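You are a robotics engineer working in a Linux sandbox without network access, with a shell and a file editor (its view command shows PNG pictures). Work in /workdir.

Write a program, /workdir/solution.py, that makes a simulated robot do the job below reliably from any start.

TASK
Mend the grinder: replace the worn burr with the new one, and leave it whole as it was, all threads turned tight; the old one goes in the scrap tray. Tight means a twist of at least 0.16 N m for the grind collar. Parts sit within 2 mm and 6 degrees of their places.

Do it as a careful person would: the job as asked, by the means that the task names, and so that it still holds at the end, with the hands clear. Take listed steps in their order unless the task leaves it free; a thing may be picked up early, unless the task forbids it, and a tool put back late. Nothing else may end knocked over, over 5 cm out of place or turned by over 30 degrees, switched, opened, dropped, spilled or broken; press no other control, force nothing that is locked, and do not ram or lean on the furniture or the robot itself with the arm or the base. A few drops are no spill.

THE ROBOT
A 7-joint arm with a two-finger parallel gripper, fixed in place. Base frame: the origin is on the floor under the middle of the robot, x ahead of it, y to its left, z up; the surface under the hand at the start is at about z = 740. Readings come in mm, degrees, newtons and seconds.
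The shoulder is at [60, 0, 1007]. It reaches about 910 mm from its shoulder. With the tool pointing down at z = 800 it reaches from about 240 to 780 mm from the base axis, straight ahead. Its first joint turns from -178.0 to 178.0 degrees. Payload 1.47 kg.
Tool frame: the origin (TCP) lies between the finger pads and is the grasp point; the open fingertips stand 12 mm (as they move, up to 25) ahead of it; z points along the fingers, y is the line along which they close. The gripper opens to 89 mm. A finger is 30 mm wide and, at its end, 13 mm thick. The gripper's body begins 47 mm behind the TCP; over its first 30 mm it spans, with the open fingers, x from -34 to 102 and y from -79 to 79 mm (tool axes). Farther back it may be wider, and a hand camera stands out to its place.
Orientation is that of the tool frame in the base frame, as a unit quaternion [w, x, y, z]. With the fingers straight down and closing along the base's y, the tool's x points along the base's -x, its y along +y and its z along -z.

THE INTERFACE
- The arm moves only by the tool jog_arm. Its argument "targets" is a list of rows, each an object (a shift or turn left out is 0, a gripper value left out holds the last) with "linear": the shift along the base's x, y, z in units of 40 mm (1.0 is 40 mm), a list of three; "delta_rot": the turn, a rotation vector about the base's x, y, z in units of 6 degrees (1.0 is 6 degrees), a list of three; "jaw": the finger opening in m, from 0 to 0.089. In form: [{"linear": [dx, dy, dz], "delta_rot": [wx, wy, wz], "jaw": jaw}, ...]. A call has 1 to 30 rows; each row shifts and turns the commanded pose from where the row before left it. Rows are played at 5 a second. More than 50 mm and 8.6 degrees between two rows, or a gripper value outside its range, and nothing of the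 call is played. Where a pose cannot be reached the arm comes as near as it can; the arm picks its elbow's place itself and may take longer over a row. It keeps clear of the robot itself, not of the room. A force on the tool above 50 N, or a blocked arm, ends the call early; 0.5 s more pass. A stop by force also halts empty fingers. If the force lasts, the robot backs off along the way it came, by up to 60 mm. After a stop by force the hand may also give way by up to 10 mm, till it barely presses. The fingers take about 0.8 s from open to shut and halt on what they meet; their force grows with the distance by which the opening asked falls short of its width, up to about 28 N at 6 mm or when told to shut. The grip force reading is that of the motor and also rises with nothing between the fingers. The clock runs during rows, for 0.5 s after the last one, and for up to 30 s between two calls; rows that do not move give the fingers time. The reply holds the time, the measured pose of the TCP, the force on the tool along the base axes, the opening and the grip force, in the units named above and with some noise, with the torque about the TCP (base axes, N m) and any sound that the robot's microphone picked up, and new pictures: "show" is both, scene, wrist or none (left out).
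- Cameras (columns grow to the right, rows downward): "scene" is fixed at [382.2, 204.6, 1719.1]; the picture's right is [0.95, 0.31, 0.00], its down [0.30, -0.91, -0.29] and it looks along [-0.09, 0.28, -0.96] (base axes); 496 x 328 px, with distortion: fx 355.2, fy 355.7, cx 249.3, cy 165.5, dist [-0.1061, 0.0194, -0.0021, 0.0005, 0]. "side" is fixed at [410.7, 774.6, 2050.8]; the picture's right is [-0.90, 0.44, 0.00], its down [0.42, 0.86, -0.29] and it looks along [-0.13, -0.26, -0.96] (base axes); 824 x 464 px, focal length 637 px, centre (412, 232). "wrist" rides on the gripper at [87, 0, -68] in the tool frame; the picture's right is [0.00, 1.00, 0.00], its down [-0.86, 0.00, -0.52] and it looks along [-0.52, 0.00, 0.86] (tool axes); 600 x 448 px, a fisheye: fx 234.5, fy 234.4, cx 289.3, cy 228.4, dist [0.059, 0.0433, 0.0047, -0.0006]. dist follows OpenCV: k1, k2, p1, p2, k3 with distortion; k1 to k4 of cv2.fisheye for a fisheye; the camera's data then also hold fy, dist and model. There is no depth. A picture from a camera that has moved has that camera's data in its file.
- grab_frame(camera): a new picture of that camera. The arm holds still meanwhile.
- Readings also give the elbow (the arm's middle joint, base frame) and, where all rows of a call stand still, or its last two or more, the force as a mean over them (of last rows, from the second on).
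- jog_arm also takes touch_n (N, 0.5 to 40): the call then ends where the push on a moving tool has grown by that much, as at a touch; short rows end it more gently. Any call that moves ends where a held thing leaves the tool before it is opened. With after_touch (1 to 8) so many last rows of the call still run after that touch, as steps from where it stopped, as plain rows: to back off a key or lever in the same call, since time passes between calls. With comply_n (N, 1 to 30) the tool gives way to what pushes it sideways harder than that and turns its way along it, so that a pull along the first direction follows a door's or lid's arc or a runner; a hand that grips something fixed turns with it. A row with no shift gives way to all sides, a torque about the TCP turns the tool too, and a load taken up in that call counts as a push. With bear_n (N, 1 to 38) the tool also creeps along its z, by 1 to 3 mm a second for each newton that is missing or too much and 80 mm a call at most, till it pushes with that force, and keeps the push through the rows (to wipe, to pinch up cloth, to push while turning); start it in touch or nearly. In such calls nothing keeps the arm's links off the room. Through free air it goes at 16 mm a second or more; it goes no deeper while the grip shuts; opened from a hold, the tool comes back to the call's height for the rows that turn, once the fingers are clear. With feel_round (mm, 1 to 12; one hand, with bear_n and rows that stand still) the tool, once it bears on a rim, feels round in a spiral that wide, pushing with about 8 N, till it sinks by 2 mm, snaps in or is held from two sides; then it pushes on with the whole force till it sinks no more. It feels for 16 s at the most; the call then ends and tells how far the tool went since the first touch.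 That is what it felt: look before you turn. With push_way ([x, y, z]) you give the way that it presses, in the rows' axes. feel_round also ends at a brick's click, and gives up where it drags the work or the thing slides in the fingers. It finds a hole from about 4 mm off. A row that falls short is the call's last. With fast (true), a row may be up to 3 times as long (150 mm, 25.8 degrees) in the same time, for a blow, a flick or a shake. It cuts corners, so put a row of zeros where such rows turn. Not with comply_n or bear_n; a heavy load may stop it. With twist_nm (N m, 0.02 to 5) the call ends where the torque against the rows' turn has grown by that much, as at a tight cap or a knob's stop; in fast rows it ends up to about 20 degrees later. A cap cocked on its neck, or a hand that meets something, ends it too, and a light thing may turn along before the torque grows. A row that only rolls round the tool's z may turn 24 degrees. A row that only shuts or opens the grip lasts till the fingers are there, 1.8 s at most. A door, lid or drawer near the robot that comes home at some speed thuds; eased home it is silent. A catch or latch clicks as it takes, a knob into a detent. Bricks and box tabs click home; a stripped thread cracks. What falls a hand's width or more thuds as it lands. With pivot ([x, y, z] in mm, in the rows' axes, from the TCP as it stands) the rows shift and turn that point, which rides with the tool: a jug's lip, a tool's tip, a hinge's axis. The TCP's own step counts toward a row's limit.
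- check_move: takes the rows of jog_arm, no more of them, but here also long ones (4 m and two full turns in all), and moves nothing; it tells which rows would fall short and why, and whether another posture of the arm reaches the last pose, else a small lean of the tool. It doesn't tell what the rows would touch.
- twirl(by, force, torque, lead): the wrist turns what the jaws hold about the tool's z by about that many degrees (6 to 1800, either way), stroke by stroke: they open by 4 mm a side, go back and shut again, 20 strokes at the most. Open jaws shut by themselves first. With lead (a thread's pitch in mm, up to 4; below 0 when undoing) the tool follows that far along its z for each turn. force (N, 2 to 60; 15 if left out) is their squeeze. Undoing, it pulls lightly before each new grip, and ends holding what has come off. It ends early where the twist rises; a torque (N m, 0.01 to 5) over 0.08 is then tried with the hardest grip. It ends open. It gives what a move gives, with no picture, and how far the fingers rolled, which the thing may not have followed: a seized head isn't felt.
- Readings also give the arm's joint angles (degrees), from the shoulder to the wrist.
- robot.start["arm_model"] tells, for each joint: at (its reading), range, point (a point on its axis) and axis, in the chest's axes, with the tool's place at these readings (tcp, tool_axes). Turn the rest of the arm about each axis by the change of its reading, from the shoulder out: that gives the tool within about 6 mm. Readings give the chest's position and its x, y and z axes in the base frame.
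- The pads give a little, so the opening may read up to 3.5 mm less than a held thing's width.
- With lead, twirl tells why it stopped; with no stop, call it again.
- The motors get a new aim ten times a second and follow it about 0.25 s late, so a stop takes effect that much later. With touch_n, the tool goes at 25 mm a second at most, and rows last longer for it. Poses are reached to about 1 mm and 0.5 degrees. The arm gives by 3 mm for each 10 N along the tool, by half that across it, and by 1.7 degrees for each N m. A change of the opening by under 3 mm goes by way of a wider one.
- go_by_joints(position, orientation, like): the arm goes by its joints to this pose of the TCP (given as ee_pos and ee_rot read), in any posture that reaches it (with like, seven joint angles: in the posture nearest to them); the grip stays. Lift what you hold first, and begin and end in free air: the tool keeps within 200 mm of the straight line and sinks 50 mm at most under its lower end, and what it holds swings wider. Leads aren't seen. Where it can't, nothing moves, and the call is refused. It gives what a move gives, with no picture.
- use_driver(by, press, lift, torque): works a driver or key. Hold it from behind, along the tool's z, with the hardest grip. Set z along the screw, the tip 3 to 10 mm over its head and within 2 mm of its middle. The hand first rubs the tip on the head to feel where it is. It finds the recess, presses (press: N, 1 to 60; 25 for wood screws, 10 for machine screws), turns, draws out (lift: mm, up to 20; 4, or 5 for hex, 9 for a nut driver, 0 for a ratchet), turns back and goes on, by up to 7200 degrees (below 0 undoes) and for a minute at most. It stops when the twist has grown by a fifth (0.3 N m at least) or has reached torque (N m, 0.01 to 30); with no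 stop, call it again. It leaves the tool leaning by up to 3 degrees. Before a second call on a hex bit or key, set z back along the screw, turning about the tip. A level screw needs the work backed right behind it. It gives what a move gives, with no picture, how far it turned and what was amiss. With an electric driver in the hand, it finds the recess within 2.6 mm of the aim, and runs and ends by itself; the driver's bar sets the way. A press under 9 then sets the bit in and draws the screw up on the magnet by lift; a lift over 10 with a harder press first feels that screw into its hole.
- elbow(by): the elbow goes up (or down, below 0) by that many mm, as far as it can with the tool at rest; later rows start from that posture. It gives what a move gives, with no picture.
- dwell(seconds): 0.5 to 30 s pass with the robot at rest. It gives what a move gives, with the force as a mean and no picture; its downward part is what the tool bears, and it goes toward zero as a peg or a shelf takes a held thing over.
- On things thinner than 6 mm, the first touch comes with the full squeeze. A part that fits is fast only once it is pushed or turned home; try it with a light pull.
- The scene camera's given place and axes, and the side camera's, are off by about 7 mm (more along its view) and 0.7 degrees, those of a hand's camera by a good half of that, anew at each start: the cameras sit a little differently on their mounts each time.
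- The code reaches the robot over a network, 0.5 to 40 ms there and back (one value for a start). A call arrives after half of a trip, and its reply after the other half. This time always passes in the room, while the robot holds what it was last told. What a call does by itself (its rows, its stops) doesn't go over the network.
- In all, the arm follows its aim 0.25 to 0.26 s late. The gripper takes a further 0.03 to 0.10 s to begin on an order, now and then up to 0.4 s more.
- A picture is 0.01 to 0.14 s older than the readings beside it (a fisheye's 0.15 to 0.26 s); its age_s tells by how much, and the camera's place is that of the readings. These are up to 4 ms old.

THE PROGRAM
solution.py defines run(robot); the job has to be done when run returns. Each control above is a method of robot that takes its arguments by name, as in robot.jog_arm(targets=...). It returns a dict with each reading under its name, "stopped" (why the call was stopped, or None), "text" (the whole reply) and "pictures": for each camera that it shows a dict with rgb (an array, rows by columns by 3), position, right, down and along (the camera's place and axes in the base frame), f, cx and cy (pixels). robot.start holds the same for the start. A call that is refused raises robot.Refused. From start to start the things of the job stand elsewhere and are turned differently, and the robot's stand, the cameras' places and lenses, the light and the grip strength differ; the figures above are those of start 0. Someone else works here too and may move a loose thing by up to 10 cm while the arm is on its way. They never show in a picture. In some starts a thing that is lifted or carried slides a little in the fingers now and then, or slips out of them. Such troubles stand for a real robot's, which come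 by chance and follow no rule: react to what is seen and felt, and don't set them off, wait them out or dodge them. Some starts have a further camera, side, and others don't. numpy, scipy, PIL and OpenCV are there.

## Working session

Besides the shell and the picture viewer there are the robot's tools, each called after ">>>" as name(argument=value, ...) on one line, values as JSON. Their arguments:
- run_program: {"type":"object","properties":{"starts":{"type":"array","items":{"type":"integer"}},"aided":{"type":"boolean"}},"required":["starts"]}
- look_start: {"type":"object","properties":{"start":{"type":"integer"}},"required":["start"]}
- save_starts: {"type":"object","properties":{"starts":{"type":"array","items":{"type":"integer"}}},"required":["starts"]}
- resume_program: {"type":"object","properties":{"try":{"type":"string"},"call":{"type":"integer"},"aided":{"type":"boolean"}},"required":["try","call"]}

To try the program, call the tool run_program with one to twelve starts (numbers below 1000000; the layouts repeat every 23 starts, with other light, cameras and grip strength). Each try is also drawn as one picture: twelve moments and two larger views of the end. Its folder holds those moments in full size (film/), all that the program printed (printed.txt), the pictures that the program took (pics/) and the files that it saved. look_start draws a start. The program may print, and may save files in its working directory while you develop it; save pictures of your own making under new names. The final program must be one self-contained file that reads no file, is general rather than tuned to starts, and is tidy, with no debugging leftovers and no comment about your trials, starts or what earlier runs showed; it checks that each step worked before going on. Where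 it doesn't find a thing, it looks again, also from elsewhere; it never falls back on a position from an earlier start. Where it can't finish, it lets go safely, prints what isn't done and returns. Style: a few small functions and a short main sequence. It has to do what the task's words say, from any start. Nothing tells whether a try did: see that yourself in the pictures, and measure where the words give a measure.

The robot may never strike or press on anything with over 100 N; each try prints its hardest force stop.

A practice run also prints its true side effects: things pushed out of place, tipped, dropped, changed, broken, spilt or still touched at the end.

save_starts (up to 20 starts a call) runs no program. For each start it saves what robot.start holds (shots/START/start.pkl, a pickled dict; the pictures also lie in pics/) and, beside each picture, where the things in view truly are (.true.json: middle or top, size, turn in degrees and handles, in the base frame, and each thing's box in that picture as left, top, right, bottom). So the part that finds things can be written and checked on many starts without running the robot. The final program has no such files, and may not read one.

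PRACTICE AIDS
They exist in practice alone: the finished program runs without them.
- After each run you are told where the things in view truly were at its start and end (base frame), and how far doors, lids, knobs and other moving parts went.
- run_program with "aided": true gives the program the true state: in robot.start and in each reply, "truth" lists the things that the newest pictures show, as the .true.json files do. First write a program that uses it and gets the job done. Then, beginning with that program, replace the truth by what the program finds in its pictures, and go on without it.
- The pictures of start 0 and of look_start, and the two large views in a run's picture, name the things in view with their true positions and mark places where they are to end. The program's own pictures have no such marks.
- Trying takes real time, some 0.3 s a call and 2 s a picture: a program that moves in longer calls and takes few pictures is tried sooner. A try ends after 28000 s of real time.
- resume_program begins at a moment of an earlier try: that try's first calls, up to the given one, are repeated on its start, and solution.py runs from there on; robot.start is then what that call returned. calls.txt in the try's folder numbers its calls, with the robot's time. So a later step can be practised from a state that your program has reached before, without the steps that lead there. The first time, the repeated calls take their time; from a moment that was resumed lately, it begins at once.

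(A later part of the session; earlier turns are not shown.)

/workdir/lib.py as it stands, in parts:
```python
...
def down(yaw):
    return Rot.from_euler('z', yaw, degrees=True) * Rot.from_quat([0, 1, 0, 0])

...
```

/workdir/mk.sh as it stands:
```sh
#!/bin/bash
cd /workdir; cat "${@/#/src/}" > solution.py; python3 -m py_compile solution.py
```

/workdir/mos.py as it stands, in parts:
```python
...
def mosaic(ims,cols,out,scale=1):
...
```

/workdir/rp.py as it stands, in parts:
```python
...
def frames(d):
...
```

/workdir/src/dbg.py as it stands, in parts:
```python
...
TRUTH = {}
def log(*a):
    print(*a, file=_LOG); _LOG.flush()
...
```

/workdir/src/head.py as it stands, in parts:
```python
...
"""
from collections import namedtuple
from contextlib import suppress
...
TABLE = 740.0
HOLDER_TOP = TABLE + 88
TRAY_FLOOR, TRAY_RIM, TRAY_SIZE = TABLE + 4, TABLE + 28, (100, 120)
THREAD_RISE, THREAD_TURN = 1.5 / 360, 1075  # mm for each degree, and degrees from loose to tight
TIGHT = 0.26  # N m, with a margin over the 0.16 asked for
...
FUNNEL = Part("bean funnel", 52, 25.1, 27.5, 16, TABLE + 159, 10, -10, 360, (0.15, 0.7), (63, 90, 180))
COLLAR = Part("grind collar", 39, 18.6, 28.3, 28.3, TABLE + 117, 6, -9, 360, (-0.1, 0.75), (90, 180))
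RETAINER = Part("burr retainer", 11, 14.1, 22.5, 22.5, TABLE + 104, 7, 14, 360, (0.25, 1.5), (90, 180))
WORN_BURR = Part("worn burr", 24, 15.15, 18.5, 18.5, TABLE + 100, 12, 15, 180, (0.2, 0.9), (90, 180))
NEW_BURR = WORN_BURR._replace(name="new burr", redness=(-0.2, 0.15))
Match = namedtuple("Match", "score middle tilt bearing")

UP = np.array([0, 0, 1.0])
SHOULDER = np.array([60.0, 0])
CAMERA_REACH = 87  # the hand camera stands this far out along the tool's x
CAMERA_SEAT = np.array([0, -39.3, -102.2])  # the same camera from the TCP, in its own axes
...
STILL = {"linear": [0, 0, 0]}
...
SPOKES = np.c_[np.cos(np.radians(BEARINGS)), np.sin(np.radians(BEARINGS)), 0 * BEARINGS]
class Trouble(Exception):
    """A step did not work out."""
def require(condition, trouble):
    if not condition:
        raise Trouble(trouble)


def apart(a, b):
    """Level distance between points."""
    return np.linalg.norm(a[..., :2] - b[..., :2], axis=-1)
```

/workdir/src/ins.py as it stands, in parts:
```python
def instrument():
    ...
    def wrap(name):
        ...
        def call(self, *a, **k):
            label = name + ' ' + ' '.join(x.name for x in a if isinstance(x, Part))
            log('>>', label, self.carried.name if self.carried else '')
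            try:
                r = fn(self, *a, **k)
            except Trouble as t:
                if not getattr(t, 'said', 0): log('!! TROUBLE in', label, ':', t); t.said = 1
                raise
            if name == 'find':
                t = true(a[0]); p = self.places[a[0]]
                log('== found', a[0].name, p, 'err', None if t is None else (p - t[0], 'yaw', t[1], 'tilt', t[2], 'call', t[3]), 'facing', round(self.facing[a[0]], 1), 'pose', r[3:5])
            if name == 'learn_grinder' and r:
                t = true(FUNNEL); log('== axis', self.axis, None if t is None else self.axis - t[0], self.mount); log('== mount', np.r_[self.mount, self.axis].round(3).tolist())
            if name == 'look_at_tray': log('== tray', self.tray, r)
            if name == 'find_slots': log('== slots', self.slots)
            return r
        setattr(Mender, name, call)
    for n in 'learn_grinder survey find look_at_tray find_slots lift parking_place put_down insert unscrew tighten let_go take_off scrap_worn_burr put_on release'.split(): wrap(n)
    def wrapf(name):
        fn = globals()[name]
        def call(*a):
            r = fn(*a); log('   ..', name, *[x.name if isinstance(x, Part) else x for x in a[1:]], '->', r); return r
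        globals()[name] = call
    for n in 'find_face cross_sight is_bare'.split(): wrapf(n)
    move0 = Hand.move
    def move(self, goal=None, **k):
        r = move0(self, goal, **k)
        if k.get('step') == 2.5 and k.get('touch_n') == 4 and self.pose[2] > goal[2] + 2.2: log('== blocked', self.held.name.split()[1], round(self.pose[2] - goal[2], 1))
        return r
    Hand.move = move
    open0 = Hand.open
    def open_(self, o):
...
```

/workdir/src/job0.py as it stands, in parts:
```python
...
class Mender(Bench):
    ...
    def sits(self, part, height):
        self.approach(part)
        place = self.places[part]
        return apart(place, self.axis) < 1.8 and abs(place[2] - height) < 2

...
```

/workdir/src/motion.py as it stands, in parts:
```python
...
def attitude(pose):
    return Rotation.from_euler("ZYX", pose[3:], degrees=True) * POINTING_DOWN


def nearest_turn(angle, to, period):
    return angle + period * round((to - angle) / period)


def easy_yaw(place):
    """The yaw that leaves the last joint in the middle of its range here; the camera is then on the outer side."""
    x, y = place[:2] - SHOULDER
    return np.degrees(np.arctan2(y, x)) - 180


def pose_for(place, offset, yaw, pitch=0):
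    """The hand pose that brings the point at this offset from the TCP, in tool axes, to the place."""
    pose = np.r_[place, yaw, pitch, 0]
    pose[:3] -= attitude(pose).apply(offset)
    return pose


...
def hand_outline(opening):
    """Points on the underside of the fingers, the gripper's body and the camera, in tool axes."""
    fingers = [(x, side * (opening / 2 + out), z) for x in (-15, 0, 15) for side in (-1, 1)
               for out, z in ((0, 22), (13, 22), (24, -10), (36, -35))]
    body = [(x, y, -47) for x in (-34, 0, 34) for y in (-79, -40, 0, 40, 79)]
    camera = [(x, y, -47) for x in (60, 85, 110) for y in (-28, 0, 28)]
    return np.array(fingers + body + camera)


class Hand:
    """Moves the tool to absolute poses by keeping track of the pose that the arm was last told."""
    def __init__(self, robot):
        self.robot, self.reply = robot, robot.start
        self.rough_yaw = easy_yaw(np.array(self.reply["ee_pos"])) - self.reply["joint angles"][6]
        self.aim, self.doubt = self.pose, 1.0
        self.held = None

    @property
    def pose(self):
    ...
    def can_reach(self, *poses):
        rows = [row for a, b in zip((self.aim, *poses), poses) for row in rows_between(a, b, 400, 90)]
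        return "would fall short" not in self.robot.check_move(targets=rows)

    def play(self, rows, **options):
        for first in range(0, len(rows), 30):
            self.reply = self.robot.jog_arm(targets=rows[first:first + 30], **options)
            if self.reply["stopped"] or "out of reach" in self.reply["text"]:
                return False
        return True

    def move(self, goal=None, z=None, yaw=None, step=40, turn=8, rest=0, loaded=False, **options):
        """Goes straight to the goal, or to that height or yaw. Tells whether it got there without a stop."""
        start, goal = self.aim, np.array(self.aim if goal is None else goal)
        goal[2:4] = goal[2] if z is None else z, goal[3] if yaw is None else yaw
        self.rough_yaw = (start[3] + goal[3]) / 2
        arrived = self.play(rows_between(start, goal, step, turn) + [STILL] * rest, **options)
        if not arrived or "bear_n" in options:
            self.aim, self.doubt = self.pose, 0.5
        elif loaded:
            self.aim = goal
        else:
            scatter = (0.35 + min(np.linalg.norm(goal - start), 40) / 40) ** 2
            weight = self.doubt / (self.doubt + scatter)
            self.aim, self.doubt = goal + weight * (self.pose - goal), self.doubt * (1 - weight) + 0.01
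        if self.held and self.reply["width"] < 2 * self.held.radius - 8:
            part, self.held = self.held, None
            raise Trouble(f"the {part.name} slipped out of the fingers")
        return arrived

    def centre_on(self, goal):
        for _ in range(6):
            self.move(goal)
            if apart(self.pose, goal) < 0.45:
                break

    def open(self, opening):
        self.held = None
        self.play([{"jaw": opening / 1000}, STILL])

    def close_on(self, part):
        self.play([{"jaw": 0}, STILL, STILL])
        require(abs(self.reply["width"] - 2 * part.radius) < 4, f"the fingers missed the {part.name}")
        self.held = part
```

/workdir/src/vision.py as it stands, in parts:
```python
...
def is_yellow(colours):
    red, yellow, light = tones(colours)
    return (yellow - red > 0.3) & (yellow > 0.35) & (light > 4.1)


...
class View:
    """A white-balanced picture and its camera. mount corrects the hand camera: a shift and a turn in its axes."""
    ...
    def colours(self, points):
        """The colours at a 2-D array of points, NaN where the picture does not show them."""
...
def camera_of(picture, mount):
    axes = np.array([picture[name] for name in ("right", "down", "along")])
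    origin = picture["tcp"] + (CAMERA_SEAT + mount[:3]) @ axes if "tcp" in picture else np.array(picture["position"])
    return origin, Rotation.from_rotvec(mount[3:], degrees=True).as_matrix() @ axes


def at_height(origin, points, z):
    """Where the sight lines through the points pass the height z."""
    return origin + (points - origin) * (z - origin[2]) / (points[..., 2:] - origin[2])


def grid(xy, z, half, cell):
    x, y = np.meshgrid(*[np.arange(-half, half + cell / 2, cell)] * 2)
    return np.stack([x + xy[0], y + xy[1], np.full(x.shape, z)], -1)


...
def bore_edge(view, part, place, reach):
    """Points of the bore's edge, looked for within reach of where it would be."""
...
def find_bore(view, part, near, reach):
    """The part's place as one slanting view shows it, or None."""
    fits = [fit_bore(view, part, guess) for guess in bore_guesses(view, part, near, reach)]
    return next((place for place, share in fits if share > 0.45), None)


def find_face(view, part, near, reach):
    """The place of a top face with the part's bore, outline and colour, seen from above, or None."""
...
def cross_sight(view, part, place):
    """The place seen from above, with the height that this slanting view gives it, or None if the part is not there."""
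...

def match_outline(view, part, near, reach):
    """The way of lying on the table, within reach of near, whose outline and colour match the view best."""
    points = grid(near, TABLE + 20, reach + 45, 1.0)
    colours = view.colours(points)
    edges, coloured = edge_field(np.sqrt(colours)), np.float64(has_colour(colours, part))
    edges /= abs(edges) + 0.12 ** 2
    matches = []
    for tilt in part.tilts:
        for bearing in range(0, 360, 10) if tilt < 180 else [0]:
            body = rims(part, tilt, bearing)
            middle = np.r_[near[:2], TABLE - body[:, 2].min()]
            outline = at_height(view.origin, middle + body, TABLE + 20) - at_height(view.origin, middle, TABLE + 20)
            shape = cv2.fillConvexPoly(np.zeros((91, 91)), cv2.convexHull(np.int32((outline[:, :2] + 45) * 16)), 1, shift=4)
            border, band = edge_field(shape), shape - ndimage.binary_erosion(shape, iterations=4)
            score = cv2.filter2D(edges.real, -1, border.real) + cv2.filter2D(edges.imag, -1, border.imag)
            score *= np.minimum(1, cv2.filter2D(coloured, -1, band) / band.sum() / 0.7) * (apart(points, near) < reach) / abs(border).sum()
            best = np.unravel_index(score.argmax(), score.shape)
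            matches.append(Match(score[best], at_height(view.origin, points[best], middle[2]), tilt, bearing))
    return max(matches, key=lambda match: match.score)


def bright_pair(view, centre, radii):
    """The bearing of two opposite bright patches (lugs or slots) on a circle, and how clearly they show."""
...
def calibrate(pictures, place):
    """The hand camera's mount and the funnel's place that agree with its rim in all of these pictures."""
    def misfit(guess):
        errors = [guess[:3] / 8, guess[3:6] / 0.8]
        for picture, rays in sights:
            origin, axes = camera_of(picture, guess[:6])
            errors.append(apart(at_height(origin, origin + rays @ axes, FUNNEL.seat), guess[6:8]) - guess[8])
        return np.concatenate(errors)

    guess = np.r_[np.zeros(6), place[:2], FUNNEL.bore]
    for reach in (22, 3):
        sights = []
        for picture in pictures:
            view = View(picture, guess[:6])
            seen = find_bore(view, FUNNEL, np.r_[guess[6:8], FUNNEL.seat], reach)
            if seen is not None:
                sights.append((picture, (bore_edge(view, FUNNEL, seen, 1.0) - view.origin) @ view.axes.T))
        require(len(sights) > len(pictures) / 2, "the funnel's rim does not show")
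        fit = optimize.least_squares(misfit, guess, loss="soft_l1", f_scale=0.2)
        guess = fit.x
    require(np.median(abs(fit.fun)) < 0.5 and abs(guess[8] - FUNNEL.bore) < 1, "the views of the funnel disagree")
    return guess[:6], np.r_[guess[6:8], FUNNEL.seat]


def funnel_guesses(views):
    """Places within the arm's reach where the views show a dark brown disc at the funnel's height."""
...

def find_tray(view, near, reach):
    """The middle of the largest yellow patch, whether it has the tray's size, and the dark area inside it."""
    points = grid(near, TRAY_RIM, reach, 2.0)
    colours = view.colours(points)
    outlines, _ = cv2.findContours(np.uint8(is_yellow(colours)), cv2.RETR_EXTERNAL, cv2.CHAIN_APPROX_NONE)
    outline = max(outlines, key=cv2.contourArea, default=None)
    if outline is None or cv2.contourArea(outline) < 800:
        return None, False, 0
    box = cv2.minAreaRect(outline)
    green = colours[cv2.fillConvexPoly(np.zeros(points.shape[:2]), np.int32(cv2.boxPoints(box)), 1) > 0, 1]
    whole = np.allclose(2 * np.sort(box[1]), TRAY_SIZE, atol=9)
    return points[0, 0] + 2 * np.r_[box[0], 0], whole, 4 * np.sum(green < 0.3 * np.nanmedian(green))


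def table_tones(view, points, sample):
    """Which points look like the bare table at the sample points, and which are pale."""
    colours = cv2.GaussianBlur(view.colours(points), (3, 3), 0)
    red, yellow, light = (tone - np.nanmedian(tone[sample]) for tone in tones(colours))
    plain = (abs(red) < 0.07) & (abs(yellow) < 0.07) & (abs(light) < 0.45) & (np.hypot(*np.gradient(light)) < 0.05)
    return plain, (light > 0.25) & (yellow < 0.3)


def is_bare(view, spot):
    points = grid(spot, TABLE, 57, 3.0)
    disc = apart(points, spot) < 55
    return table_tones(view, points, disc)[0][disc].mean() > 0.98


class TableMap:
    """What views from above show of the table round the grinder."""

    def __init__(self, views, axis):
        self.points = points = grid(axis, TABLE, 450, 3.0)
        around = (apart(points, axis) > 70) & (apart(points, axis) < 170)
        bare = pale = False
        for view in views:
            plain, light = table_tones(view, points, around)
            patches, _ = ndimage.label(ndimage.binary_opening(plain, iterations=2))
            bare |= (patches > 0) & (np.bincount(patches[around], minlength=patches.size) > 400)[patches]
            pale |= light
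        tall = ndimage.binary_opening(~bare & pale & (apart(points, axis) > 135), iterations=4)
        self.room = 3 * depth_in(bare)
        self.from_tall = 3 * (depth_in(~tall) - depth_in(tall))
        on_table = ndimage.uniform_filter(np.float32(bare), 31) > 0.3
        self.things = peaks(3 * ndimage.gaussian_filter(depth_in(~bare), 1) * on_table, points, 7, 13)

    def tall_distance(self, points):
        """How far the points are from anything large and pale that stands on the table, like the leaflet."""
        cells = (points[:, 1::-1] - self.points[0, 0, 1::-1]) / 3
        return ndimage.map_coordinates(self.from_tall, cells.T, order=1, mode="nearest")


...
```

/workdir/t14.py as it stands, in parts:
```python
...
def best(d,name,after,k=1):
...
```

View /workdir/v/a.png

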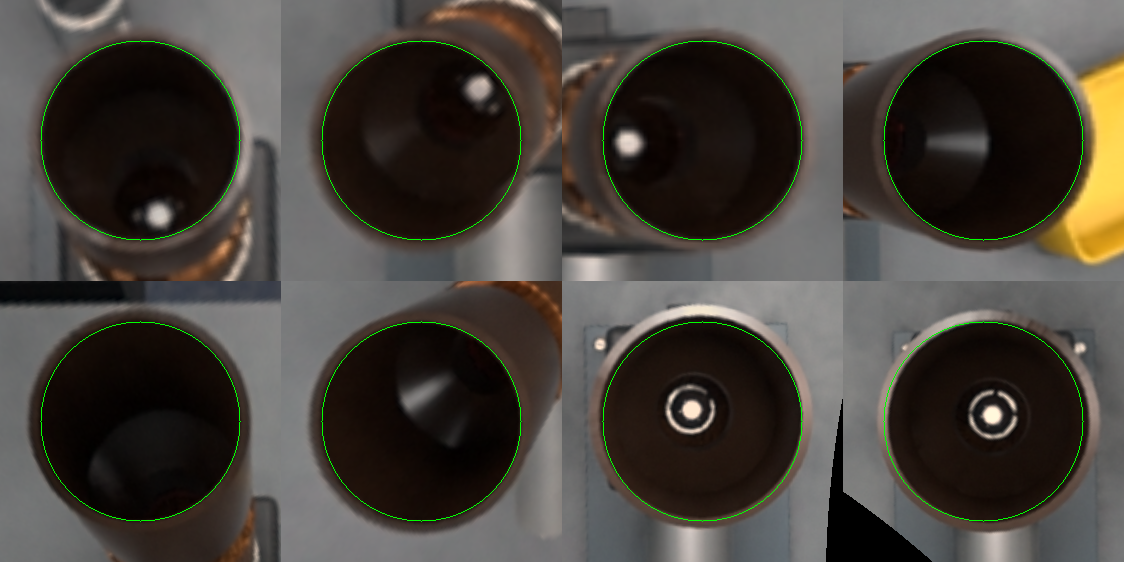

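```bash
cd /workdir; cat > t20.py <<'E'
exec(open('src/head.py').read()+open('src/vision.py').read())
from rp import *; import sys
np.set_printoptions(suppress=True,linewidth=200,precision=2)
F,m,ax=frames(sys.argv[1]); P=[F[n] for n in list(F)[:8]]
guess=np.r_[np.zeros(6),ax[:2]+1,FUNNEL.bore]
def misfit(guess):
    errors = [guess[:3] / 8, guess[3:6] / 0.8]
    for picture, rays in sights:
        origin, axes = camera_of(picture, guess[:6])
        errors.append(apart(at_height(origin, origin + rays @ axes, FUNNEL.seat), guess[6:8]) - guess[8])
    return np.concatenate(errors)
for reach in (22,3,3,6,6):
    sights=[]; o=[]
    for p in P:
        v=View(p,guess[:6]); s=find_bore(v,FUNNEL,np.r_[guess[6:8],FUNNEL.seat],reach); o.append(None if s is None else (s-ax).round(1).tolist())
        if s is not None: sights.append((p,(bore_edge(v,FUNNEL,s,1.0)-v.origin)@v.axes.T))
    fit=optimize.least_squares(misfit,guess,loss='soft_l1',f_scale=.2); guess=fit.x; print(reach,o,'\n  ',guess,np.median(abs(fit.fun)))
E
python3 t20.py runs/021_start48
```

```text
22 [[0.0, 4.4, 6.9], [4.2, -1.8, 8.0], [-4.0, -1.4, 7.1], [-13.2, -1.2, 2.9], [-0.4, 1.0, 1.7], [-1.1, 0.0, 1.4], [2.7, 0.9, -1.1], None] 
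   [ -0.07   0.56   2.99   0.04  -0.23  -0.57 219.89 429.9   25.53] 0.41745095809306676
3 [[0.5, 1.9, 4.8], [1.8, -1.4, 5.8], [-1.9, -0.2, 4.9], [-2.7, -0.8, 6.6], [-1.3, -0.5, -0.0], [2.4, -1.0, 6.9], [0.9, 2.1, 1.1], [-2.0, 1.3, 6.8]] 
   [  1.44  -1.01   9.45   0.15   0.09  -0.42 220.03 430.1   25.11] 0.14312177680862703
3 [[-0.1, -0.4, -1.4], [-0.2, 0.0, -0.2], [0.5, -0.1, -1.1], [-0.6, 0.0, 0.5], [0.1, 0.7, 0.9], [0.2, -0.3, 0.8], [0.1, -0.1, 1.0], [0.0, 0.1, 0.4]] 
   [  1.32  -1.08   9.82   0.16   0.05  -0.37 220.03 430.02  25.13] 0.1346233414147715
6 [[-0.2, -0.6, -1.7], [-0.3, 0.1, -0.6], [0.6, -0.1, -1.5], [-0.5, 0.0, 0.2], [0.1, 0.5, 0.6], [0.1, -0.2, 0.5], [-0.1, 0.0, 0.7], [0.0, -0.1, 0.1]] 
   [  1.31  -1.08   9.82   0.16   0.05  -0.37 220.03 430.02  25.12] 0.13523666710625548
6 [[-0.2, -0.6, -1.7], [-0.3, 0.1, -0.6], [0.6, -0.1, -1.5], [-0.4, 0.0, 0.2], [0.1, 0.5, 0.6], [0.1, -0.2, 0.5], [-0.1, 0.0, 0.7], [0.0, -0.1, 0.1]] 
   [  1.32  -1.09   9.82   0.17   0.05  -0.36 220.03 430.02  25.12] 0.13470486851856833
```

```bash
cd /workdir; sed -i 's/for reach in (22, 3):/for reach in (22, 12, 3, 3):/' src/vision.py; cat > t21.py <<'E'
exec(open('src/head.py').read()+open('src/vision.py').read())
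from rp import *; from mos import mosaic; import sys
ims=[]
for d in sys.argv[1:]:
    F,m,ax=frames('runs/'+d); V=[View(F[n],m) for n in list(F)[:3]]; M=TableMap(V,ax)
    im=np.nan_to_num(V[0].colours(M.points)).clip(0,255).astype(np.uint8)[...,::-1].copy()
    for lv,c in ((1,(255,255,255)),(45,(0,255,255)),(65,(0,255,0))):
        cs,_=cv2.findContours(np.uint8(M.room>lv),cv2.RETR_LIST,cv2.CHAIN_APPROX_NONE); cv2.drawContours(im,cs,-1,c)
    cs,_=cv2.findContours(np.uint8(M.from_tall<0),cv2.RETR_LIST,cv2.CHAIN_APPROX_NONE); cv2.drawContours(im,cs,-1,(0,0,255))
    c=((SHOULDER-M.points[0,0,:2])/3).astype(int); cv2.circle(im,tuple(c),670//3,(255,0,0))
    for t in M.things: cv2.circle(im,tuple(((t-M.points[0,0])[:2]/3).astype(int)),2,(255,0,255),-1)
    ims.append(im[::-1])
mosaic(ims,3,'v/a.png',1.4)
E
python3 t21.py 021_start36 021_start12 021_start37
```

```text
(no output)
```

View /workdir/v/a.png

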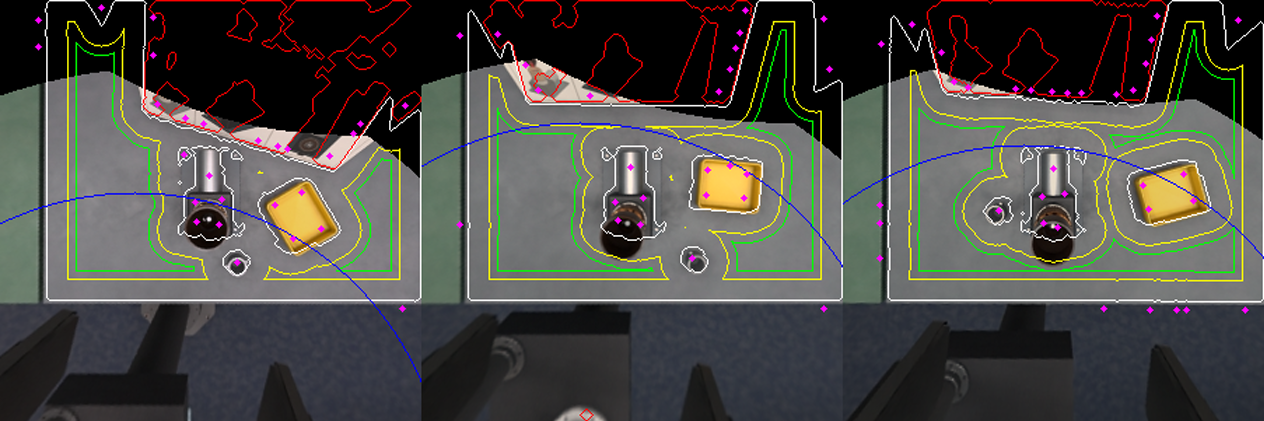

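```bash
cd /workdir; cp src/job.py src/job1.py; cp src/vision.py src/vision1.py; cp src/motion.py src/motion1.py; python3 - <<'E'
import re
def sub(path, old, new, count=1):
    s=open(path).read(); assert s.count(old)>=1, (path, old[:60]); open(path,'w').write(s.replace(old,new,count))
H,V,M,J='src/head.py','src/vision.py','src/motion.py','src/job.py'
sub(H,'Match = namedtuple("Match", "score middle tilt bearing")','Match = namedtuple("Match", "score middle tilt bearing")\nTray = namedtuple("Tray", "middle rim whole filled")')
sub(H,'CAMERA_REACH = 87','STEEPEST = (-25, 65)  # the pitches between which the hand clears the table\nCAMERA_REACH = 87')
# vision
sub(V,'''def match_outline(view, part, near, reach):
    """The way of lying on the table, within reach of near, whose outline and colour match the view best."""
    points = grid(near, TABLE + 20, reach + 45, 1.0)
    colours = view.colours(points)
''','''def match_outline(view, part, near, reach, taken):
    """The way of lying on the table, within reach of near and off the taken places, that matches the view best."""
    points = grid(near, TABLE + 20, reach + 45, 1.0)
    allowed = np.all([apart(points, near) < reach] + [apart(points, place) > 32 for place in taken], axis=0)
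    colours = view.colours(points)
''')
sub(V,'''/ 0.7) * (apart(points, near) < reach) / abs(border).sum()''','''/ 0.7) * allowed / abs(border).sum()''')
s=open(V).read(); a=s.index('def find_tray'); b=s.index('def table_tones')
open(V,'w').write(s[:a]+'''def find_tray(view, near, reach):
    """The largest yellow patch: its middle and rim, whether it has the tray's size, and whether something lies in it."""
    points = grid(near, TRAY_RIM, reach, 2.0)
    colours = view.colours(points)
    outlines, _ = cv2.findContours(np.uint8(is_yellow(colours)), cv2.RETR_EXTERNAL, cv2.CHAIN_APPROX_NONE)
    outline = max(outlines, key=cv2.contourArea, default=None)
    if outline is None or cv2.contourArea(outline) < 800:
        return None
    box = cv2.minAreaRect(outline)
    green = colours[cv2.fillConvexPoly(np.zeros(points.shape[:2]), np.int32(cv2.boxPoints(box)), 1) > 0, 1]
    corners = points[0, 0] + 2 * np.c_[cv2.boxPoints(box), np.zeros(4)]
    return Tray(corners.mean(0), np.vstack(np.linspace(corners, np.roll(corners, 1, 0), 12)),
                np.allclose(2 * np.sort(box[1]), TRAY_SIZE, atol=9), np.sum(green < 0.3 * np.nanmedian(green)) > 37)


'''+s[b:])
sub(V,'''    points = grid(spot, TABLE, 57, 3.0)
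    disc = apart(points, spot) < 55''','''    points = grid(spot, TABLE, 51, 3.0)
    disc = apart(points, spot) < 49''')
sub(V,'''    def tall_distance(self, points):
        """How far the points are from anything large and pale that stands on the table, like the leaflet."""
        cells = (points[:, 1::-1] - self.points[0, 0, 1::-1]) / 3
        return ndimage.map_coordinates(self.from_tall, cells.T, order=1, mode="nearest")
''','''    def read(self, layer, points):
        cells = (np.atleast_2d(points)[:, 1::-1] - self.points[0, 0, 1::-1]) / 3
        return ndimage.map_coordinates(layer, cells.T, order=1, mode="nearest")
''')
sub(V,'''    """What views from above show of the table round the grinder."""
''','''    """What views from above show of the table round the grinder.

    room: how far the table is bare round each point; from_tall: how far each point is from anything large and pale,
    like the leaflet; things: the middles of what stands on the table.
    """
''')
# motion
sub(M,'''    """Points on the underside of the fingers, the gripper's body and the camera, in tool axes."""''','''    """Points on the fingers, the gripper's body, the camera and the wrist, in tool axes."""''')
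sub(M,'(13, 22), (24, -10)','(13, 22), (20, 2), (24, -10)')
sub(M,'''    return np.array(fingers + body + camera)''','''    wrist = [(-65 * x, 65 * y, z) for x, y in ((1, 0), (0.7, 0.7), (0.7, -0.7)) for z in range(-120, -330, -40)]
    return np.array(fingers + body + camera + wrist)''')
sub(M,"        self.held = None\n\n    @property","        self.held, self.held_width = None, 0\n\n    @property")
sub(M,'self.reply["width"] < 2 * self.held.radius - 8','self.reply["width"] < self.held_width - 8')
sub(M,'''        require(abs(self.reply["width"] - 2 * part.radius) < 4, f"the fingers missed the {part.name}")
        self.held = part''','''        width = self.reply["width"]
        require(min(part.height, 2 * part.radius) - 4 < width < 2 * part.radius + 12, f"the fingers missed the {part.name}")
        self.held, self.held_width = part, min(width, 2 * part.radius)''')
E
cat > src/job.py <<'E'

# ---------------------------------------------------------------- finding things

def pulled_in(place, limit):
    """The level position of the place, brought within that distance of the shoulder."""
    return SHOULDER + (place[:2] - SHOULDER) * min(1, limit / apart(place, SHOULDER))


def opening_for(part):
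    return 2 * part.radius + 20


def grip_pose(part, place, yaw, pitch):
    """The pose that has the pads on the part's axis, with the fingertips as low as when they point down."""
    pads = place + UP * (part.grip - 16 + 15 * abs(np.sin(np.radians(pitch))))
    return pose_for(pads, (0, 0, 16), yaw, pitch)


class Bench:
    """Knows where things are, and looks for them."""

    def __init__(self, robot):
        self.robot, self.hand = robot, Hand(robot)
        self.mount = np.zeros(6)
        self.axis = self.map = self.tray = None
        self.places = {}
        self.facing = defaultdict(float)  # each part's turn from the way it sits in the grinder
        self.slots = 0.0
        self.views = []  # those of the last search

    def on_grinder(self, part):
        return part in self.places and self.places[part][2] > HOLDER_TOP - 8

    def taken_places(self, part):
        return [place for other, place in self.places.items() if other is not part] + [self.axis]

    def safe_height(self):
        """The TCP's height at which the fingers, and what they hold, pass over everything."""
        top = max([HOLDER_TOP] + [place[2] for place in self.places.values()])
        held = self.hand.held
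        return top + (held.height + held.grip + 20 if held else 52)

    def travel(self, pose):
        """Goes over the pose, or to it if it is high enough."""
        hand, height = self.hand, self.safe_height()
        if hand.aim[2] < height - 3:
            hand.move(z=height, step=30)
        if apart(hand.aim, pose) > 2 or abs(hand.aim[3:] - pose[3:]).max() > 1 or pose[2] > hand.aim[2]:
            require(hand.move(pose, z=max(height, pose[2]), step=30), "the hand's way is blocked or out of reach")

    def can_go(self, pose):
        return self.hand.can_reach(np.r_[pose[:2], max(pose[2], self.safe_height()), pose[3:]], pose)

    def room(self, pose, opening, part=None):
        """The least distance between the hand at this pose and the things about it, other than the part."""
        points = pose[:3] + attitude(pose).apply(hand_outline(opening))
        posts = [[*place, other.radius] for other, place in self.places.items() if other is not part]
        posts += [[*self.axis[:2], HOLDER_TOP, 32], [*self.axis[:2], HOLDER_TOP - 15, 48]]
        posts = np.array(posts + [[*point, 3] for point in (self.tray.rim if self.tray else [])])[:, None]
        gaps = np.maximum(apart(points, posts) - posts[..., 3], points[:, 2] - posts[..., 2])
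        return min(gaps.min(), np.min(self.map.read(self.map.from_tall, points) + 0.25 * (points[:, 2] - TABLE)))

    def roomiest(self, pose_at, opening, part, wanted_yaw, yaw_step=15):
        """Of the poses pose_at(yaw, pitch), a reachable one with room about it, near to the wanted yaw."""
        easy = easy_yaw(pose_at(wanted_yaw, 0))
        yaws = [yaw for yaw in wanted_yaw + np.arange(-360, 361, yaw_step) if abs(yaw - easy) < 150]
        poses = [pose_at(yaw, pitch) for yaw in yaws for pitch in (0, 8, -8, 16, -16)]
        poses.sort(key=lambda pose: abs(pose[3] - wanted_yaw) / 40 + abs(pose[4]) / 2 - min(self.room(pose, opening, part), 22))
        pose = next(filter(self.can_go, poses), None)
        require(pose is not None, f"the place for the {part.name} is out of reach")
        return pose

    def picture(self, poses=()):
        """A hand camera picture from the first of the poses that is free, or else from where the hand is."""
        for pose in poses:
            if (self.map is None or self.room(pose, 89) > 10) and self.can_go(pose):
                self.travel(pose)
                break
        self.hand.play([STILL] * 2)
        return {**self.robot.grab_frame(camera="wrist")["pictures"]["wrist"], "tcp": self.hand.pose[:3]}

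    def look_down_on(self, place):
        """A view with the camera straight over the place, or as near to it as the arm reaches."""
        over = np.r_[pulled_in(place, 760), self.safe_height()]
        poses = (pose_for(over, (CAMERA_REACH, 0, 0), easy_yaw(over) + turn) for turn in (0, 45, -45, 90, -90))
        return View(self.picture(poses), self.mount)

    def pictures_round(self, place, height, turns, offset=0):
        poses = [pose_for(np.r_[place[:2], height], (offset, 0, 0), easy_yaw(place) + turn) for turn in turns]
        return [self.picture([np.r_[pulled_in(pose, 620 if height > 1000 else 690), pose[2:]]]) for pose in poses]

    def find_grinder(self):
        """Finds the funnel in the first pictures, or else in new ones from other places."""
        home = np.r_[pulled_in(self.hand.pose, 500) - SHOULDER, 0]
        views = [View(picture) for picture in self.robot.start["pictures"].values()]
        for swing in (0, -30, 30, -60, 60):
            for guess in funnel_guesses(views):
                with suppress(Trouble):
                    return self.learn_grinder(guess)
            lookout = SHOULDER + Rotation.from_euler("z", swing, degrees=True).apply(home)[:2]
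            views = [View(picture) for picture in self.pictures_round(lookout, TABLE + 340, (-70, 70))]
            views.append(View(self.robot.grab_frame(camera="scene")["pictures"]["scene"]))
        raise Trouble("the grinder is not to be seen")

    def learn_grinder(self, guess):
        """Learns from the funnel's rim, near the guess, where the grinder is and how the hand camera sits."""
        high = []
        for turn, reach in ((0, 45), (-110, 25), (110, 25)):
            high += self.pictures_round(guess, TABLE + 310, [turn])
            seen = find_bore(View(high[-1]), FUNNEL, guess, reach)
            require(seen is not None, "the funnel is not here")
            guess = at_height(View(high[-1]).origin, seen, FUNNEL.seat)
        low = self.pictures_round(guess, FUNNEL.seat + 40, (110, 0, -110))
        over = self.pictures_round(guess, FUNNEL.seat + 50, (-60, 60), CAMERA_REACH)
        self.mount, self.axis = calibrate(high + low + over, guess)
        self.places = {part: np.r_[self.axis[:2], part.seat] for part in (FUNNEL, COLLAR, RETAINER, WORN_BURR)}
        self.survey(high)

    def survey(self, pictures=None):
        pictures = pictures or self.pictures_round(self.axis, TABLE + 310, (-110, 0, 110))
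        views = [View(picture, self.mount) for picture in pictures]
        self.map = TableMap(views, self.axis)
        trays = [tray for tray in (find_tray(view, self.axis, 450) for view in views) if tray]
        self.tray = max(trays, key=lambda tray: tray.whole, default=self.tray)

    def lookouts(self, part):
        """Where to look for a part: where it was, at each thing that is not accounted for, and round the grinder."""
        near = self.places.get(part, self.axis)
        if part in self.places:
            yield near
            self.survey()
        done = self.taken_places(part)
        for thing in [*sorted(self.map.things, key=lambda thing: apart(thing, near)), *(self.axis + 75 * SPOKES[::30])]:
            if apart(thing, near) < 380 and min(apart(thing, np.array(done))) > 38 and self.map.read(self.map.from_tall, thing) > 6:
                done.append(thing)
                yield thing
        yield self.axis
        self.survey()

    def sightings(self, part):
        """Places where views from straight above seem to show the part upright."""
        self.views = []
        for near in self.lookouts(part):
            view = self.look_down_on(near)
            self.views.append(view)
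            searches = [(np.r_[self.axis[:2], part.seat + rise], 26) for rise in (0, 12) if apart(near, self.axis) < 38]
            for search in searches + [(np.r_[near[:2], TABLE + part.height], 130)]:
                place = find_face(view, part, *search)
                if place is not None and apart(place, view.origin) > 5:
                    view = self.look_down_on(place)
                    place = find_face(view, part, np.r_[place[:2], search[0][2]], 12)
                if place is not None and (search[0][2] > HOLDER_TOP or apart(place, self.axis) > 45):
                    if part is NEW_BURR:
                        self.facing[part] = bright_pair(view, place - 14 * UP, np.linspace(21, 22.6, 5))[0] - self.slots
                    yield at_height(view.origin, place, search[0][2])

    def hover(self, part, pose):
        """A view from just over the pose, with the fingers open for the part."""
        self.hand.open(opening_for(part))
        self.travel(pose)
        self.hand.move(pose, z=pose[2] + 75, step=20) and self.hand.move(pose, z=pose[2] + 45, touch_n=6)
        return View(self.picture(), self.mount)

    def find_upright(self, part, turn):
        """Hovers over the part, takes its exact place from a second view and gives the pose to grip it in, or None."""
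        for place in self.sightings(part):
            self.places[part] = place
            if self.on_grinder(part):
                pose = grip_pose(part, place, easy_yaw(place) + turn, 0)
            else:
                wanted = nearest_turn(easy_yaw(self.axis) + self.facing[part], easy_yaw(place), part.symmetry)
                pose = self.roomiest(lambda yaw, pitch: grip_pose(part, place, yaw, pitch), opening_for(part), part, wanted)
            place = cross_sight(self.hover(part, pose), part, place)
            if place is not None and place[2] >= TABLE + part.height:
                self.places[part] = place
                return grip_pose(part, place, *pose[3:5])
        return None

    def find_tumbled(self, part):
        """How the part lies, if the last search passed over it, and the pose to grip it in."""
        taken = self.taken_places(part)
        matches = [match_outline(view, part, view.origin, 70, taken) for view in self.views]
        for match in sorted(matches, key=lambda match: -match.score)[:8]:
            if min(apart(match.middle, np.array(taken))) < 15 or self.map.read(self.map.from_tall, match.middle) < 6:
                continue
            match = match_outline(self.look_down_on(match.middle), part, match.middle, 15, taken)
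            if match.score > 0.55:
                place, wanted = np.r_[match.middle[:2], TABLE + part.height], nearest_turn(match.bearing, easy_yaw(match.middle), 180)
                low = part._replace(grip=min(30 - part.height, 14))
                pose = self.roomiest(lambda yaw, pitch: grip_pose(low, place, yaw, pitch), opening_for(part), part,
                                     wanted, 15 if match.tilt == 180 else 90)
                self.travel(pose)
                if match_outline(View(self.picture(), self.mount), part, match.middle, 4, taken).score > 0.5:
                    self.places[part] = place
                    return match, pose
            taken.append(match.middle)
        raise Trouble(f"the {part.name} is not to be found")

    def look_at_tray(self):
        """Finds the tray afresh."""
        for attempt in range(6):
            if self.tray is None or attempt == 3:
                self.survey()
            if self.tray:
                view = self.look_down_on(self.tray.middle)
                self.tray = find_tray(view, self.tray.middle, 200)
                if self.tray and self.tray.whole and apart(pulled_in(self.tray.middle, 760), view.origin) < 30:
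                    return self.tray
        raise Trouble("the scrap tray is not to be found")

    def find_slots(self):
        view = self.look_down_on(self.axis)
        self.slots, contrast = bright_pair(view, np.r_[self.axis[:2], HOLDER_TOP], np.linspace(19, 20.5, 5))
        require(contrast > 15, "the burr holder's slots do not show")

    def free_spots(self, part):
        """Places that were bare, the best first: near the grinder, but not crowded and not near the table's front edge."""
        points, room = self.map.points[::6, ::6], self.map.room[::6, ::6]
        for place in self.taken_places(part):
            room = np.minimum(room, apart(points, place) - 30)
        if self.tray:
            room = np.minimum(room, apart(points, self.tray.middle) - 65)
        free = (room > 52) & (apart(points, self.axis) > 125) & (apart(points, SHOULDER) < 690)
        cost = apart(points, self.axis) + (apart(self.axis, SHOULDER) - apart(points, SHOULDER)).clip(0) + 5 * (68 - room).clip(0)
        return points[free][np.argsort(cost[free])]

    def free_place(self, part, turns=(0, 45, -45, 90, -90), pitches=(0,)):
        """A place for the part on the bare table, and a yaw at which the hand has room there at all these pitches."""
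        occupied = []
        for spot in self.free_spots(part):
            place = spot + UP * part.height
            for yaw in easy_yaw(spot) + np.array(turns):
                poses = [np.r_[spot + 27 * UP, yaw, pitch, 0] for pitch in pitches]
                if (all(apart(spot, other) > 45 for other in occupied)
                        and all(self.room(pose, opening_for(part), part) > 20 for pose in poses) and all(map(self.can_go, poses))):
                    if is_bare(self.look_down_on(spot), spot):
                        return place, yaw
                    occupied.append(spot)
        raise Trouble(f"there is no free place for the {part.name}")


# ---------------------------------------------------------------- the job

class Mender(Bench):
    """Handles the parts."""

    carried = None  # the part that was last lifted, until it is let go
    offset = pitch = None  # its place in tool axes, and the hand's pitch at which it is upright

    def grasp(self, part, pose):
        hand = self.hand
        require(hand.move(pose, z=pose[2] + 2, step=5, touch_n=6), f"something is in the way of the {part.name}")
        hand.centre_on(pose)
        hand.close_on(part)
        self.offset = attitude(hand.pose).inv().apply(self.places[part] - hand.pose[:3]) * (1, 0, 1)
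        self.pitch = pose[4]

    def lift(self, part, pose):
        hand = self.hand
        self.grasp(part, pose)
        if part is COLLAR and self.on_grinder(part):
            self.unscrew()
        self.carried = part
        self.facing[part] -= hand.pose[3]
        del self.places[part]
        if not hand.move(z=hand.aim[2] + 26, step=5, loaded=True, touch_n=15):
            self.release(opening_for(part))
            raise Trouble(f"the {part.name} is stuck")

    def release(self, opening):
        hand, pose = self.hand, self.hand.pose
        self.places[self.carried] = pose[:3] + attitude(pose).apply(self.offset)
        self.facing[self.carried] += pose[3]
        self.carried = None
        hand.open(opening)
        hand.move(z=hand.aim[2] + 30, step=8)

    def lower(self, pose):
        """Brings the held part down at the pose until it stands."""
        hand = self.hand
        self.travel(pose)
        hand.move(pose, z=pose[2] + 35, step=30)
        hand.move(pose, z=pose[2] + 12, step=5, touch_n=4) and hand.move(pose, z=pose[2] - 8, step=3, touch_n=3)
        require(hand.pose[2] < pose[2] + 20, f"something is under the {self.carried.name}")

    def put_down(self, place, opening):
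        self.lower(self.roomiest(lambda yaw, pitch: pose_for(place, self.offset, yaw, self.pitch + pitch),
                                 opening, self.carried, self.hand.aim[3]))
        self.release(opening)

    def tip_over(self, part, middle, turn, height):
        """Tips the part between the fingers by that turn about their line; its middle then rests at that height."""
        hand, yaw = self.hand, self.hand.aim[3]
        rising = np.sign(turn) * attitude(np.r_[middle, yaw, 0, 0]).apply((1, 0, 0))
        pose = np.r_[(middle + rising * np.clip(25 - height, 0, 12))[:2], TABLE + 29, yaw, np.mean(STEEPEST) - turn / 2, 0]
        hand.open(hand.reply["width"] + 10)
        hand.move(pose, z=pose[2] + 8, turn=6)
        hand.move(pose, step=3, touch_n=4)
        hand.close_on(part)
        offset = attitude(hand.pose).inv().apply(middle - hand.pose[:3])
        goal = pose_for(np.r_[middle[:2], TABLE + height], offset, yaw, pose[4] + turn)
        hand.move(z=pose[2] + 26, step=8)
        hand.move(goal, z=goal[2] + 26, turn=6)
        hand.move(goal, z=goal[2] - 8, step=3, touch_n=3)

    def set_upright(self, part):
        """Carries a tumbled part to a free place and tips it back there."""
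        place, yaw = self.free_place(part, (75, -75, 55, -55, 100, -100), STEEPEST)
        match, pose = self.find_tumbled(part)
        self.hover(part, pose)
        self.lift(part, pose)
        self.lower(pose_for(place, self.offset, yaw, self.pitch))
        self.carried, self.places[part] = None, place
        if match.tilt == 180:
            self.tip_over(part, np.r_[place[:2], match.middle[2]], 90, part.radius)
            self.tip_over(part, np.r_[place[:2], TABLE + part.radius], 90, part.height / 2)
        elif way := round(np.cos(np.radians(pose[3] + 180 - match.bearing))):
            self.tip_over(part, np.r_[place[:2], match.middle[2]], way * match.tilt, part.height / 2)
        self.let_go()

    def find(self, part, turn=0):
        """The pose to grip the part in, with the hand just over it. A part that has tumbled is set upright first."""
        for _ in range(4):
            pose = self.find_upright(part, turn)
            if pose is not None:
                return pose
            self.set_upright(part)
        raise Trouble(f"the {part.name} does not stand upright")

    def insert(self):
        """Lowers the held part into the grinder the way round that it sat, and lets go where it rests."""
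        hand, part = self.hand, self.carried
        easy, turn = easy_yaw(self.axis), THREAD_TURN * (part is COLLAR) - self.facing[part]
        yaw = np.clip(nearest_turn(turn, easy, part.symmetry), easy - 155, easy + 155)
        pose = pose_for(np.r_[self.axis[:2], part.seat + THREAD_RISE * THREAD_TURN * (part is COLLAR)], self.offset, yaw, self.pitch)
        above = pose + np.r_[UP, 0, 0, 0] * (part.entry + 4)
        self.travel(pose)
        for attempts_left in (2, 1, 0):
            if hand.move(above, step=5, touch_n=4):
                hand.centre_on(above)
                hand.move(pose, z=pose[2] - 4, step=2.5, touch_n=4)
            if hand.pose[2] < pose[2] + 2.2 or not attempts_left:
                return self.release(opening_for(part))
            hand.move(z=hand.aim[2] + 8, step=4)

    def regrip(self, yaw, z):
        """Takes a fresh hold of the collar at that yaw."""
        hand = self.hand
        if abs(hand.aim[3] - yaw) > 10:
            hand.open(2 * COLLAR.radius + 12)
            hand.move(yaw=yaw, turn=22)
            hand.centre_on(np.r_[self.axis[:2], z, yaw, 0, 0])
            hand.close_on(COLLAR)

    def turn_collar(self, by, turn, twist):
        """Turns the gripped collar, following its thread. Tells whether it went all the way."""
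        hand, before = self.hand, self.hand.aim
        done = hand.move(z=before[2] + THREAD_RISE * by, yaw=before[3] + by, turn=turn, rest=2, loaded=True, twist_nm=twist)
        self.facing[COLLAR] += hand.aim[3] - before[3]
        return done

    def unscrew(self):
        """Turns the collar until a light pull finds it free."""
        hand, height = self.hand, self.hand.aim[2]
        for stroke in range(1, 8):
            self.regrip(easy_yaw(self.axis) - 140, height)
            require(self.turn_collar(280, 12, 0.9), "the grind collar will not turn")
            height = hand.aim[2]
            if stroke * 280 > THREAD_TURN and hand.move(z=height + 10, step=2.5, loaded=True, touch_n=8):
                return
        raise Trouble("the grind collar does not come off")

    def tighten(self):
        hand, start = self.hand, easy_yaw(self.axis) + 140
        self.grasp(COLLAR, self.check_seat(COLLAR, 8, 140))
        for half_stroke in range(16):
            if hand.aim[3] < start - 200:
                self.regrip(start, hand.aim[2])
            if not self.turn_collar(-135, 6, 0.15) or hand.reply["torque"][2] > 0.13:
                break
        for nudge in range(14):
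            if hand.reply["torque"][2] > TIGHT:
                break
            self.turn_collar(-2.5, 6, 0.3)
        twist = hand.reply["torque"][2]
        hand.open(opening_for(COLLAR))
        require(twist > TIGHT, "the grind collar does not get tight")

    def check_seat(self, part, tolerance, turn=0):
        """Makes sure by sight that the part sits in the grinder; gives the pose to grip it in."""
        pose = self.find(part, turn)
        error = self.places[part] - np.r_[self.axis[:2], part.seat]
        require(np.linalg.norm(error) < tolerance, f"the {part.name} does not sit right")
        return pose

    def let_go(self):
        """Frees the hand, raises it and turns the fingers down."""
        hand = self.hand
        if self.carried and hand.held:
            with suppress(Trouble):
                self.put_down(self.free_place(self.carried)[0], opening_for(self.carried))
        if self.carried:
            self.release(opening_for(self.carried))
        elif hand.reply["width"] > 5:
            hand.open(min(89, hand.reply["width"] + 12))
        hand.move(z=max(hand.aim[2], self.safe_height()), step=10, touch_n=15)
        hand.move(np.r_[hand.aim[:4], 0, 0])

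    # Each of these steps looks at how things stand, so it can be tried again after a trouble.

    def take_off(self, part):
        place, _ = self.free_place(part)
        pose = self.find(part, -140 if part is COLLAR else 0)
        if self.on_grinder(part):
            self.lift(part, pose)
            self.put_down(place, opening_for(part))
            self.find(part)
        require(not self.on_grinder(part), f"the {part.name} is still on the grinder")

    def scrap_worn_burr(self):
        self.look_at_tray()
        self.lift(WORN_BURR, self.find(WORN_BURR))
        self.put_down(np.r_[self.look_at_tray().middle[:2], TRAY_FLOOR + WORN_BURR.height], 46)
        require(self.look_at_tray().filled, "the worn burr is not in the tray")

    def put_on(self, part):
        self.lift(part, self.find(part, -140 if part is COLLAR else 0))
        self.insert()
        if part is COLLAR:
            self.tighten()
        self.check_seat(part, 1.9)

    def insist(self, step, *arguments):
        for attempts_left in range(5, -1, -1):
            try:
                return step(*arguments)
            except Trouble:
                self.let_go()
                if not attempts_left:
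                    raise


def run(robot):
    mender = Mender(robot)
    steps = [("find the grinder", mender.find_grinder),
             ("find the new burr", mender.find, NEW_BURR),
             *[(f"take off the {part.name}", mender.take_off, part) for part in (FUNNEL, COLLAR, RETAINER)],
             ("scrap the worn burr", mender.scrap_worn_burr),
             ("find the slots for the burr", mender.find_slots),
             *[(f"put on the {part.name}", mender.put_on, part) for part in (NEW_BURR, RETAINER, COLLAR, FUNNEL)]]
    for number, (_, *step) in enumerate(steps):
        try:
            mender.insist(*step)
        except Trouble as trouble:
            print(f"Stopped, as {trouble}. Not done: {', '.join(name for name, *_ in steps[number:])}.")
            return
    mender.hand.move(z=TABLE + 260)
    print("The grinder is mended.")
E
sed -i 's/from collections import namedtuple/from collections import defaultdict, namedtuple/' src/head.py
python3 - <<'E'
s=open('/workdir/src/ins.py').read()
s=s.replace("if name == 'learn_grinder' and r:","if name == 'find_tumbled': log('== tumbled', a[0].name, r[0], 'pose', r[1], 'true', TRUTH.get(a[0].name))\n            if name == 'free_place': log('== free', r)\n            if name == 'learn_grinder':")
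s=s.replace("log('== tray', self.tray, r)","log('== tray', r.middle, r.filled)")
s=s.replace("lift parking_place put_down","lift free_place find_tumbled set_upright tip_over put_down")
s=s.replace("for x in a[1:]], '->', r)","for x in a[1:4]], '->', r)").replace("'find_face cross_sight is_bare'","'find_face cross_sight is_bare match_outline'")
open('/workdir/src/ins.py','w').write(s)
E
./mk.sh head.py vision.py motion.py job.py ins.py dbg.py; cat > t22.py <<'E'
"""offline: parking and turning places in every layout"""
exec(''.join(open(f'src/{n}.py').read() for n in ('head','vision','motion','job')))
from rp import *; from mos import mosaic; import sys
np.set_printoptions(suppress=True,linewidth=200,precision=0)
seen={}; ims=[]
for d in sorted(glob.glob('runs/01[5-9]_*')+glob.glob('runs/02*')):
    try: F,m,ax=frames(d)
    except Exception: continue
    lay=int(d.split('start')[1])%23
    if ax is None or lay in seen or len(F)<12: continue
    seen[lay]=d
    class R: start={'ee_pos':[130,480,1100],'ee_rot':[0,0,1,0],'joint angles':[0]*7}
    b=Mender(R); b.mount,b.axis=m,ax; b.survey([F[n] for n in list(F)[:3]])
    nb=next((F[n]['truth']['new burr'] for n in F if 'new burr' in F[n]['truth']),None)
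    if nb: b.places[NEW_BURR]=top(nb)
    b.can_go=lambda p: apart(p,SHOULDER)<700; b.look_down_on=lambda p:None; is_bare=lambda *a:True
    o=[]
    try:
        for p in (FUNNEL,COLLAR,RETAINER): b.places[p]=b.free_place(p)[0]; o.append(b.places[p][:2]-ax[:2])
        pl,yaw=b.free_place(WORN_BURR,(75,-75,55,-55,100,-100),STEEPEST); o+=['turn',pl[:2]-ax[:2],round(yaw-easy_yaw(pl))]
    except Trouble as t: o.append(str(t)); pl=None
    print(lay,ax[:2],*o)
    v=View(F[list(F)[0]],m); G=grid(ax,TABLE,330,3.); im=np.nan_to_num(v.colours(G)).clip(0,255).astype(np.uint8)[...,::-1].copy(); px=lambda q:tuple(((q-G[0,0])[:2]/3).astype(int))
    for p,q in b.places.items(): cv2.circle(im,px(q),int(p.radius/3),(0,255,0))
    if pl is not None:
        for pitch,c in zip(STEEPEST,((0,0,255),(255,0,0))):
            pose=np.r_[pl[:2],TABLE+27,yaw,pitch,0]
            for q in pose[:3]+attitude(pose).apply(hand_outline(57)):
                if q[2]<TABLE+100: cv2.circle(im,px(q),1,c,-1)
    ims.append(im[::-1][30:])
mosaic(ims,6,'v/a.png')
E
python3 t22.py
```

```text
1 [120. 480.] [-126.   18.] [144. -54.] [-144.  126.] turn [-252.  -18.] -55
12 [170. 480.] [-126.   18.] [-144.  126.] [-216.   54.] turn [-126. -108.] -100
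15 [ 70. 530.] [-126.   18.] [-126.  144.] [-216.  -36.] turn [  90. -126.] -55
17 [120. 430.] [-126.    0.] [-144.  108.] [126. -72.] turn [-252.  -54.] -55
18 [220. 580.] [-126.   18.] [144. -36.] [-162.  108.] turn [270. -72.] 75
4 [170. 530.] [126.  54.] [-126.   72.] [126. -72.] turn [-270.   18.] -55
22 [220. 530.] [-144.   36.] [-144.  144.] [  72. -126.] turn [-270.   18.] -55
6 [270. 480.] [-126.   36.] [126. -18.] [ 162. -108.] turn [270. -90.] 75
9 [170. 530.] [-126.   18.] [126.  18.] [-144.  126.] turn [ 126. -108.] -55
10 [170. 530.] [126. -72.] [-180.    0.] [-108.  -90.] turn [ 270. -108.] 55
13 [220. 630.] [-126.   18.] [-216.   54.] [-126.  -90.] turn [-252.  -90.] 55
14 [120. 530.] [-144.  108.] [144. -72.] [-216.    0.] turn [-162.  -90.] 55
19 [220. 480.] [-126.   72.] [198.  18.] [-162.  -18.] turn [-252.   54.] -55
21 [170. 530.] [126.  18.] [-126.   18.] [162. -72.] turn [-162.  126.] -75
2 [220. 430.] [-126.   18.] [108. -90.] [-144.  126.] turn [-270.   18.] -55
```

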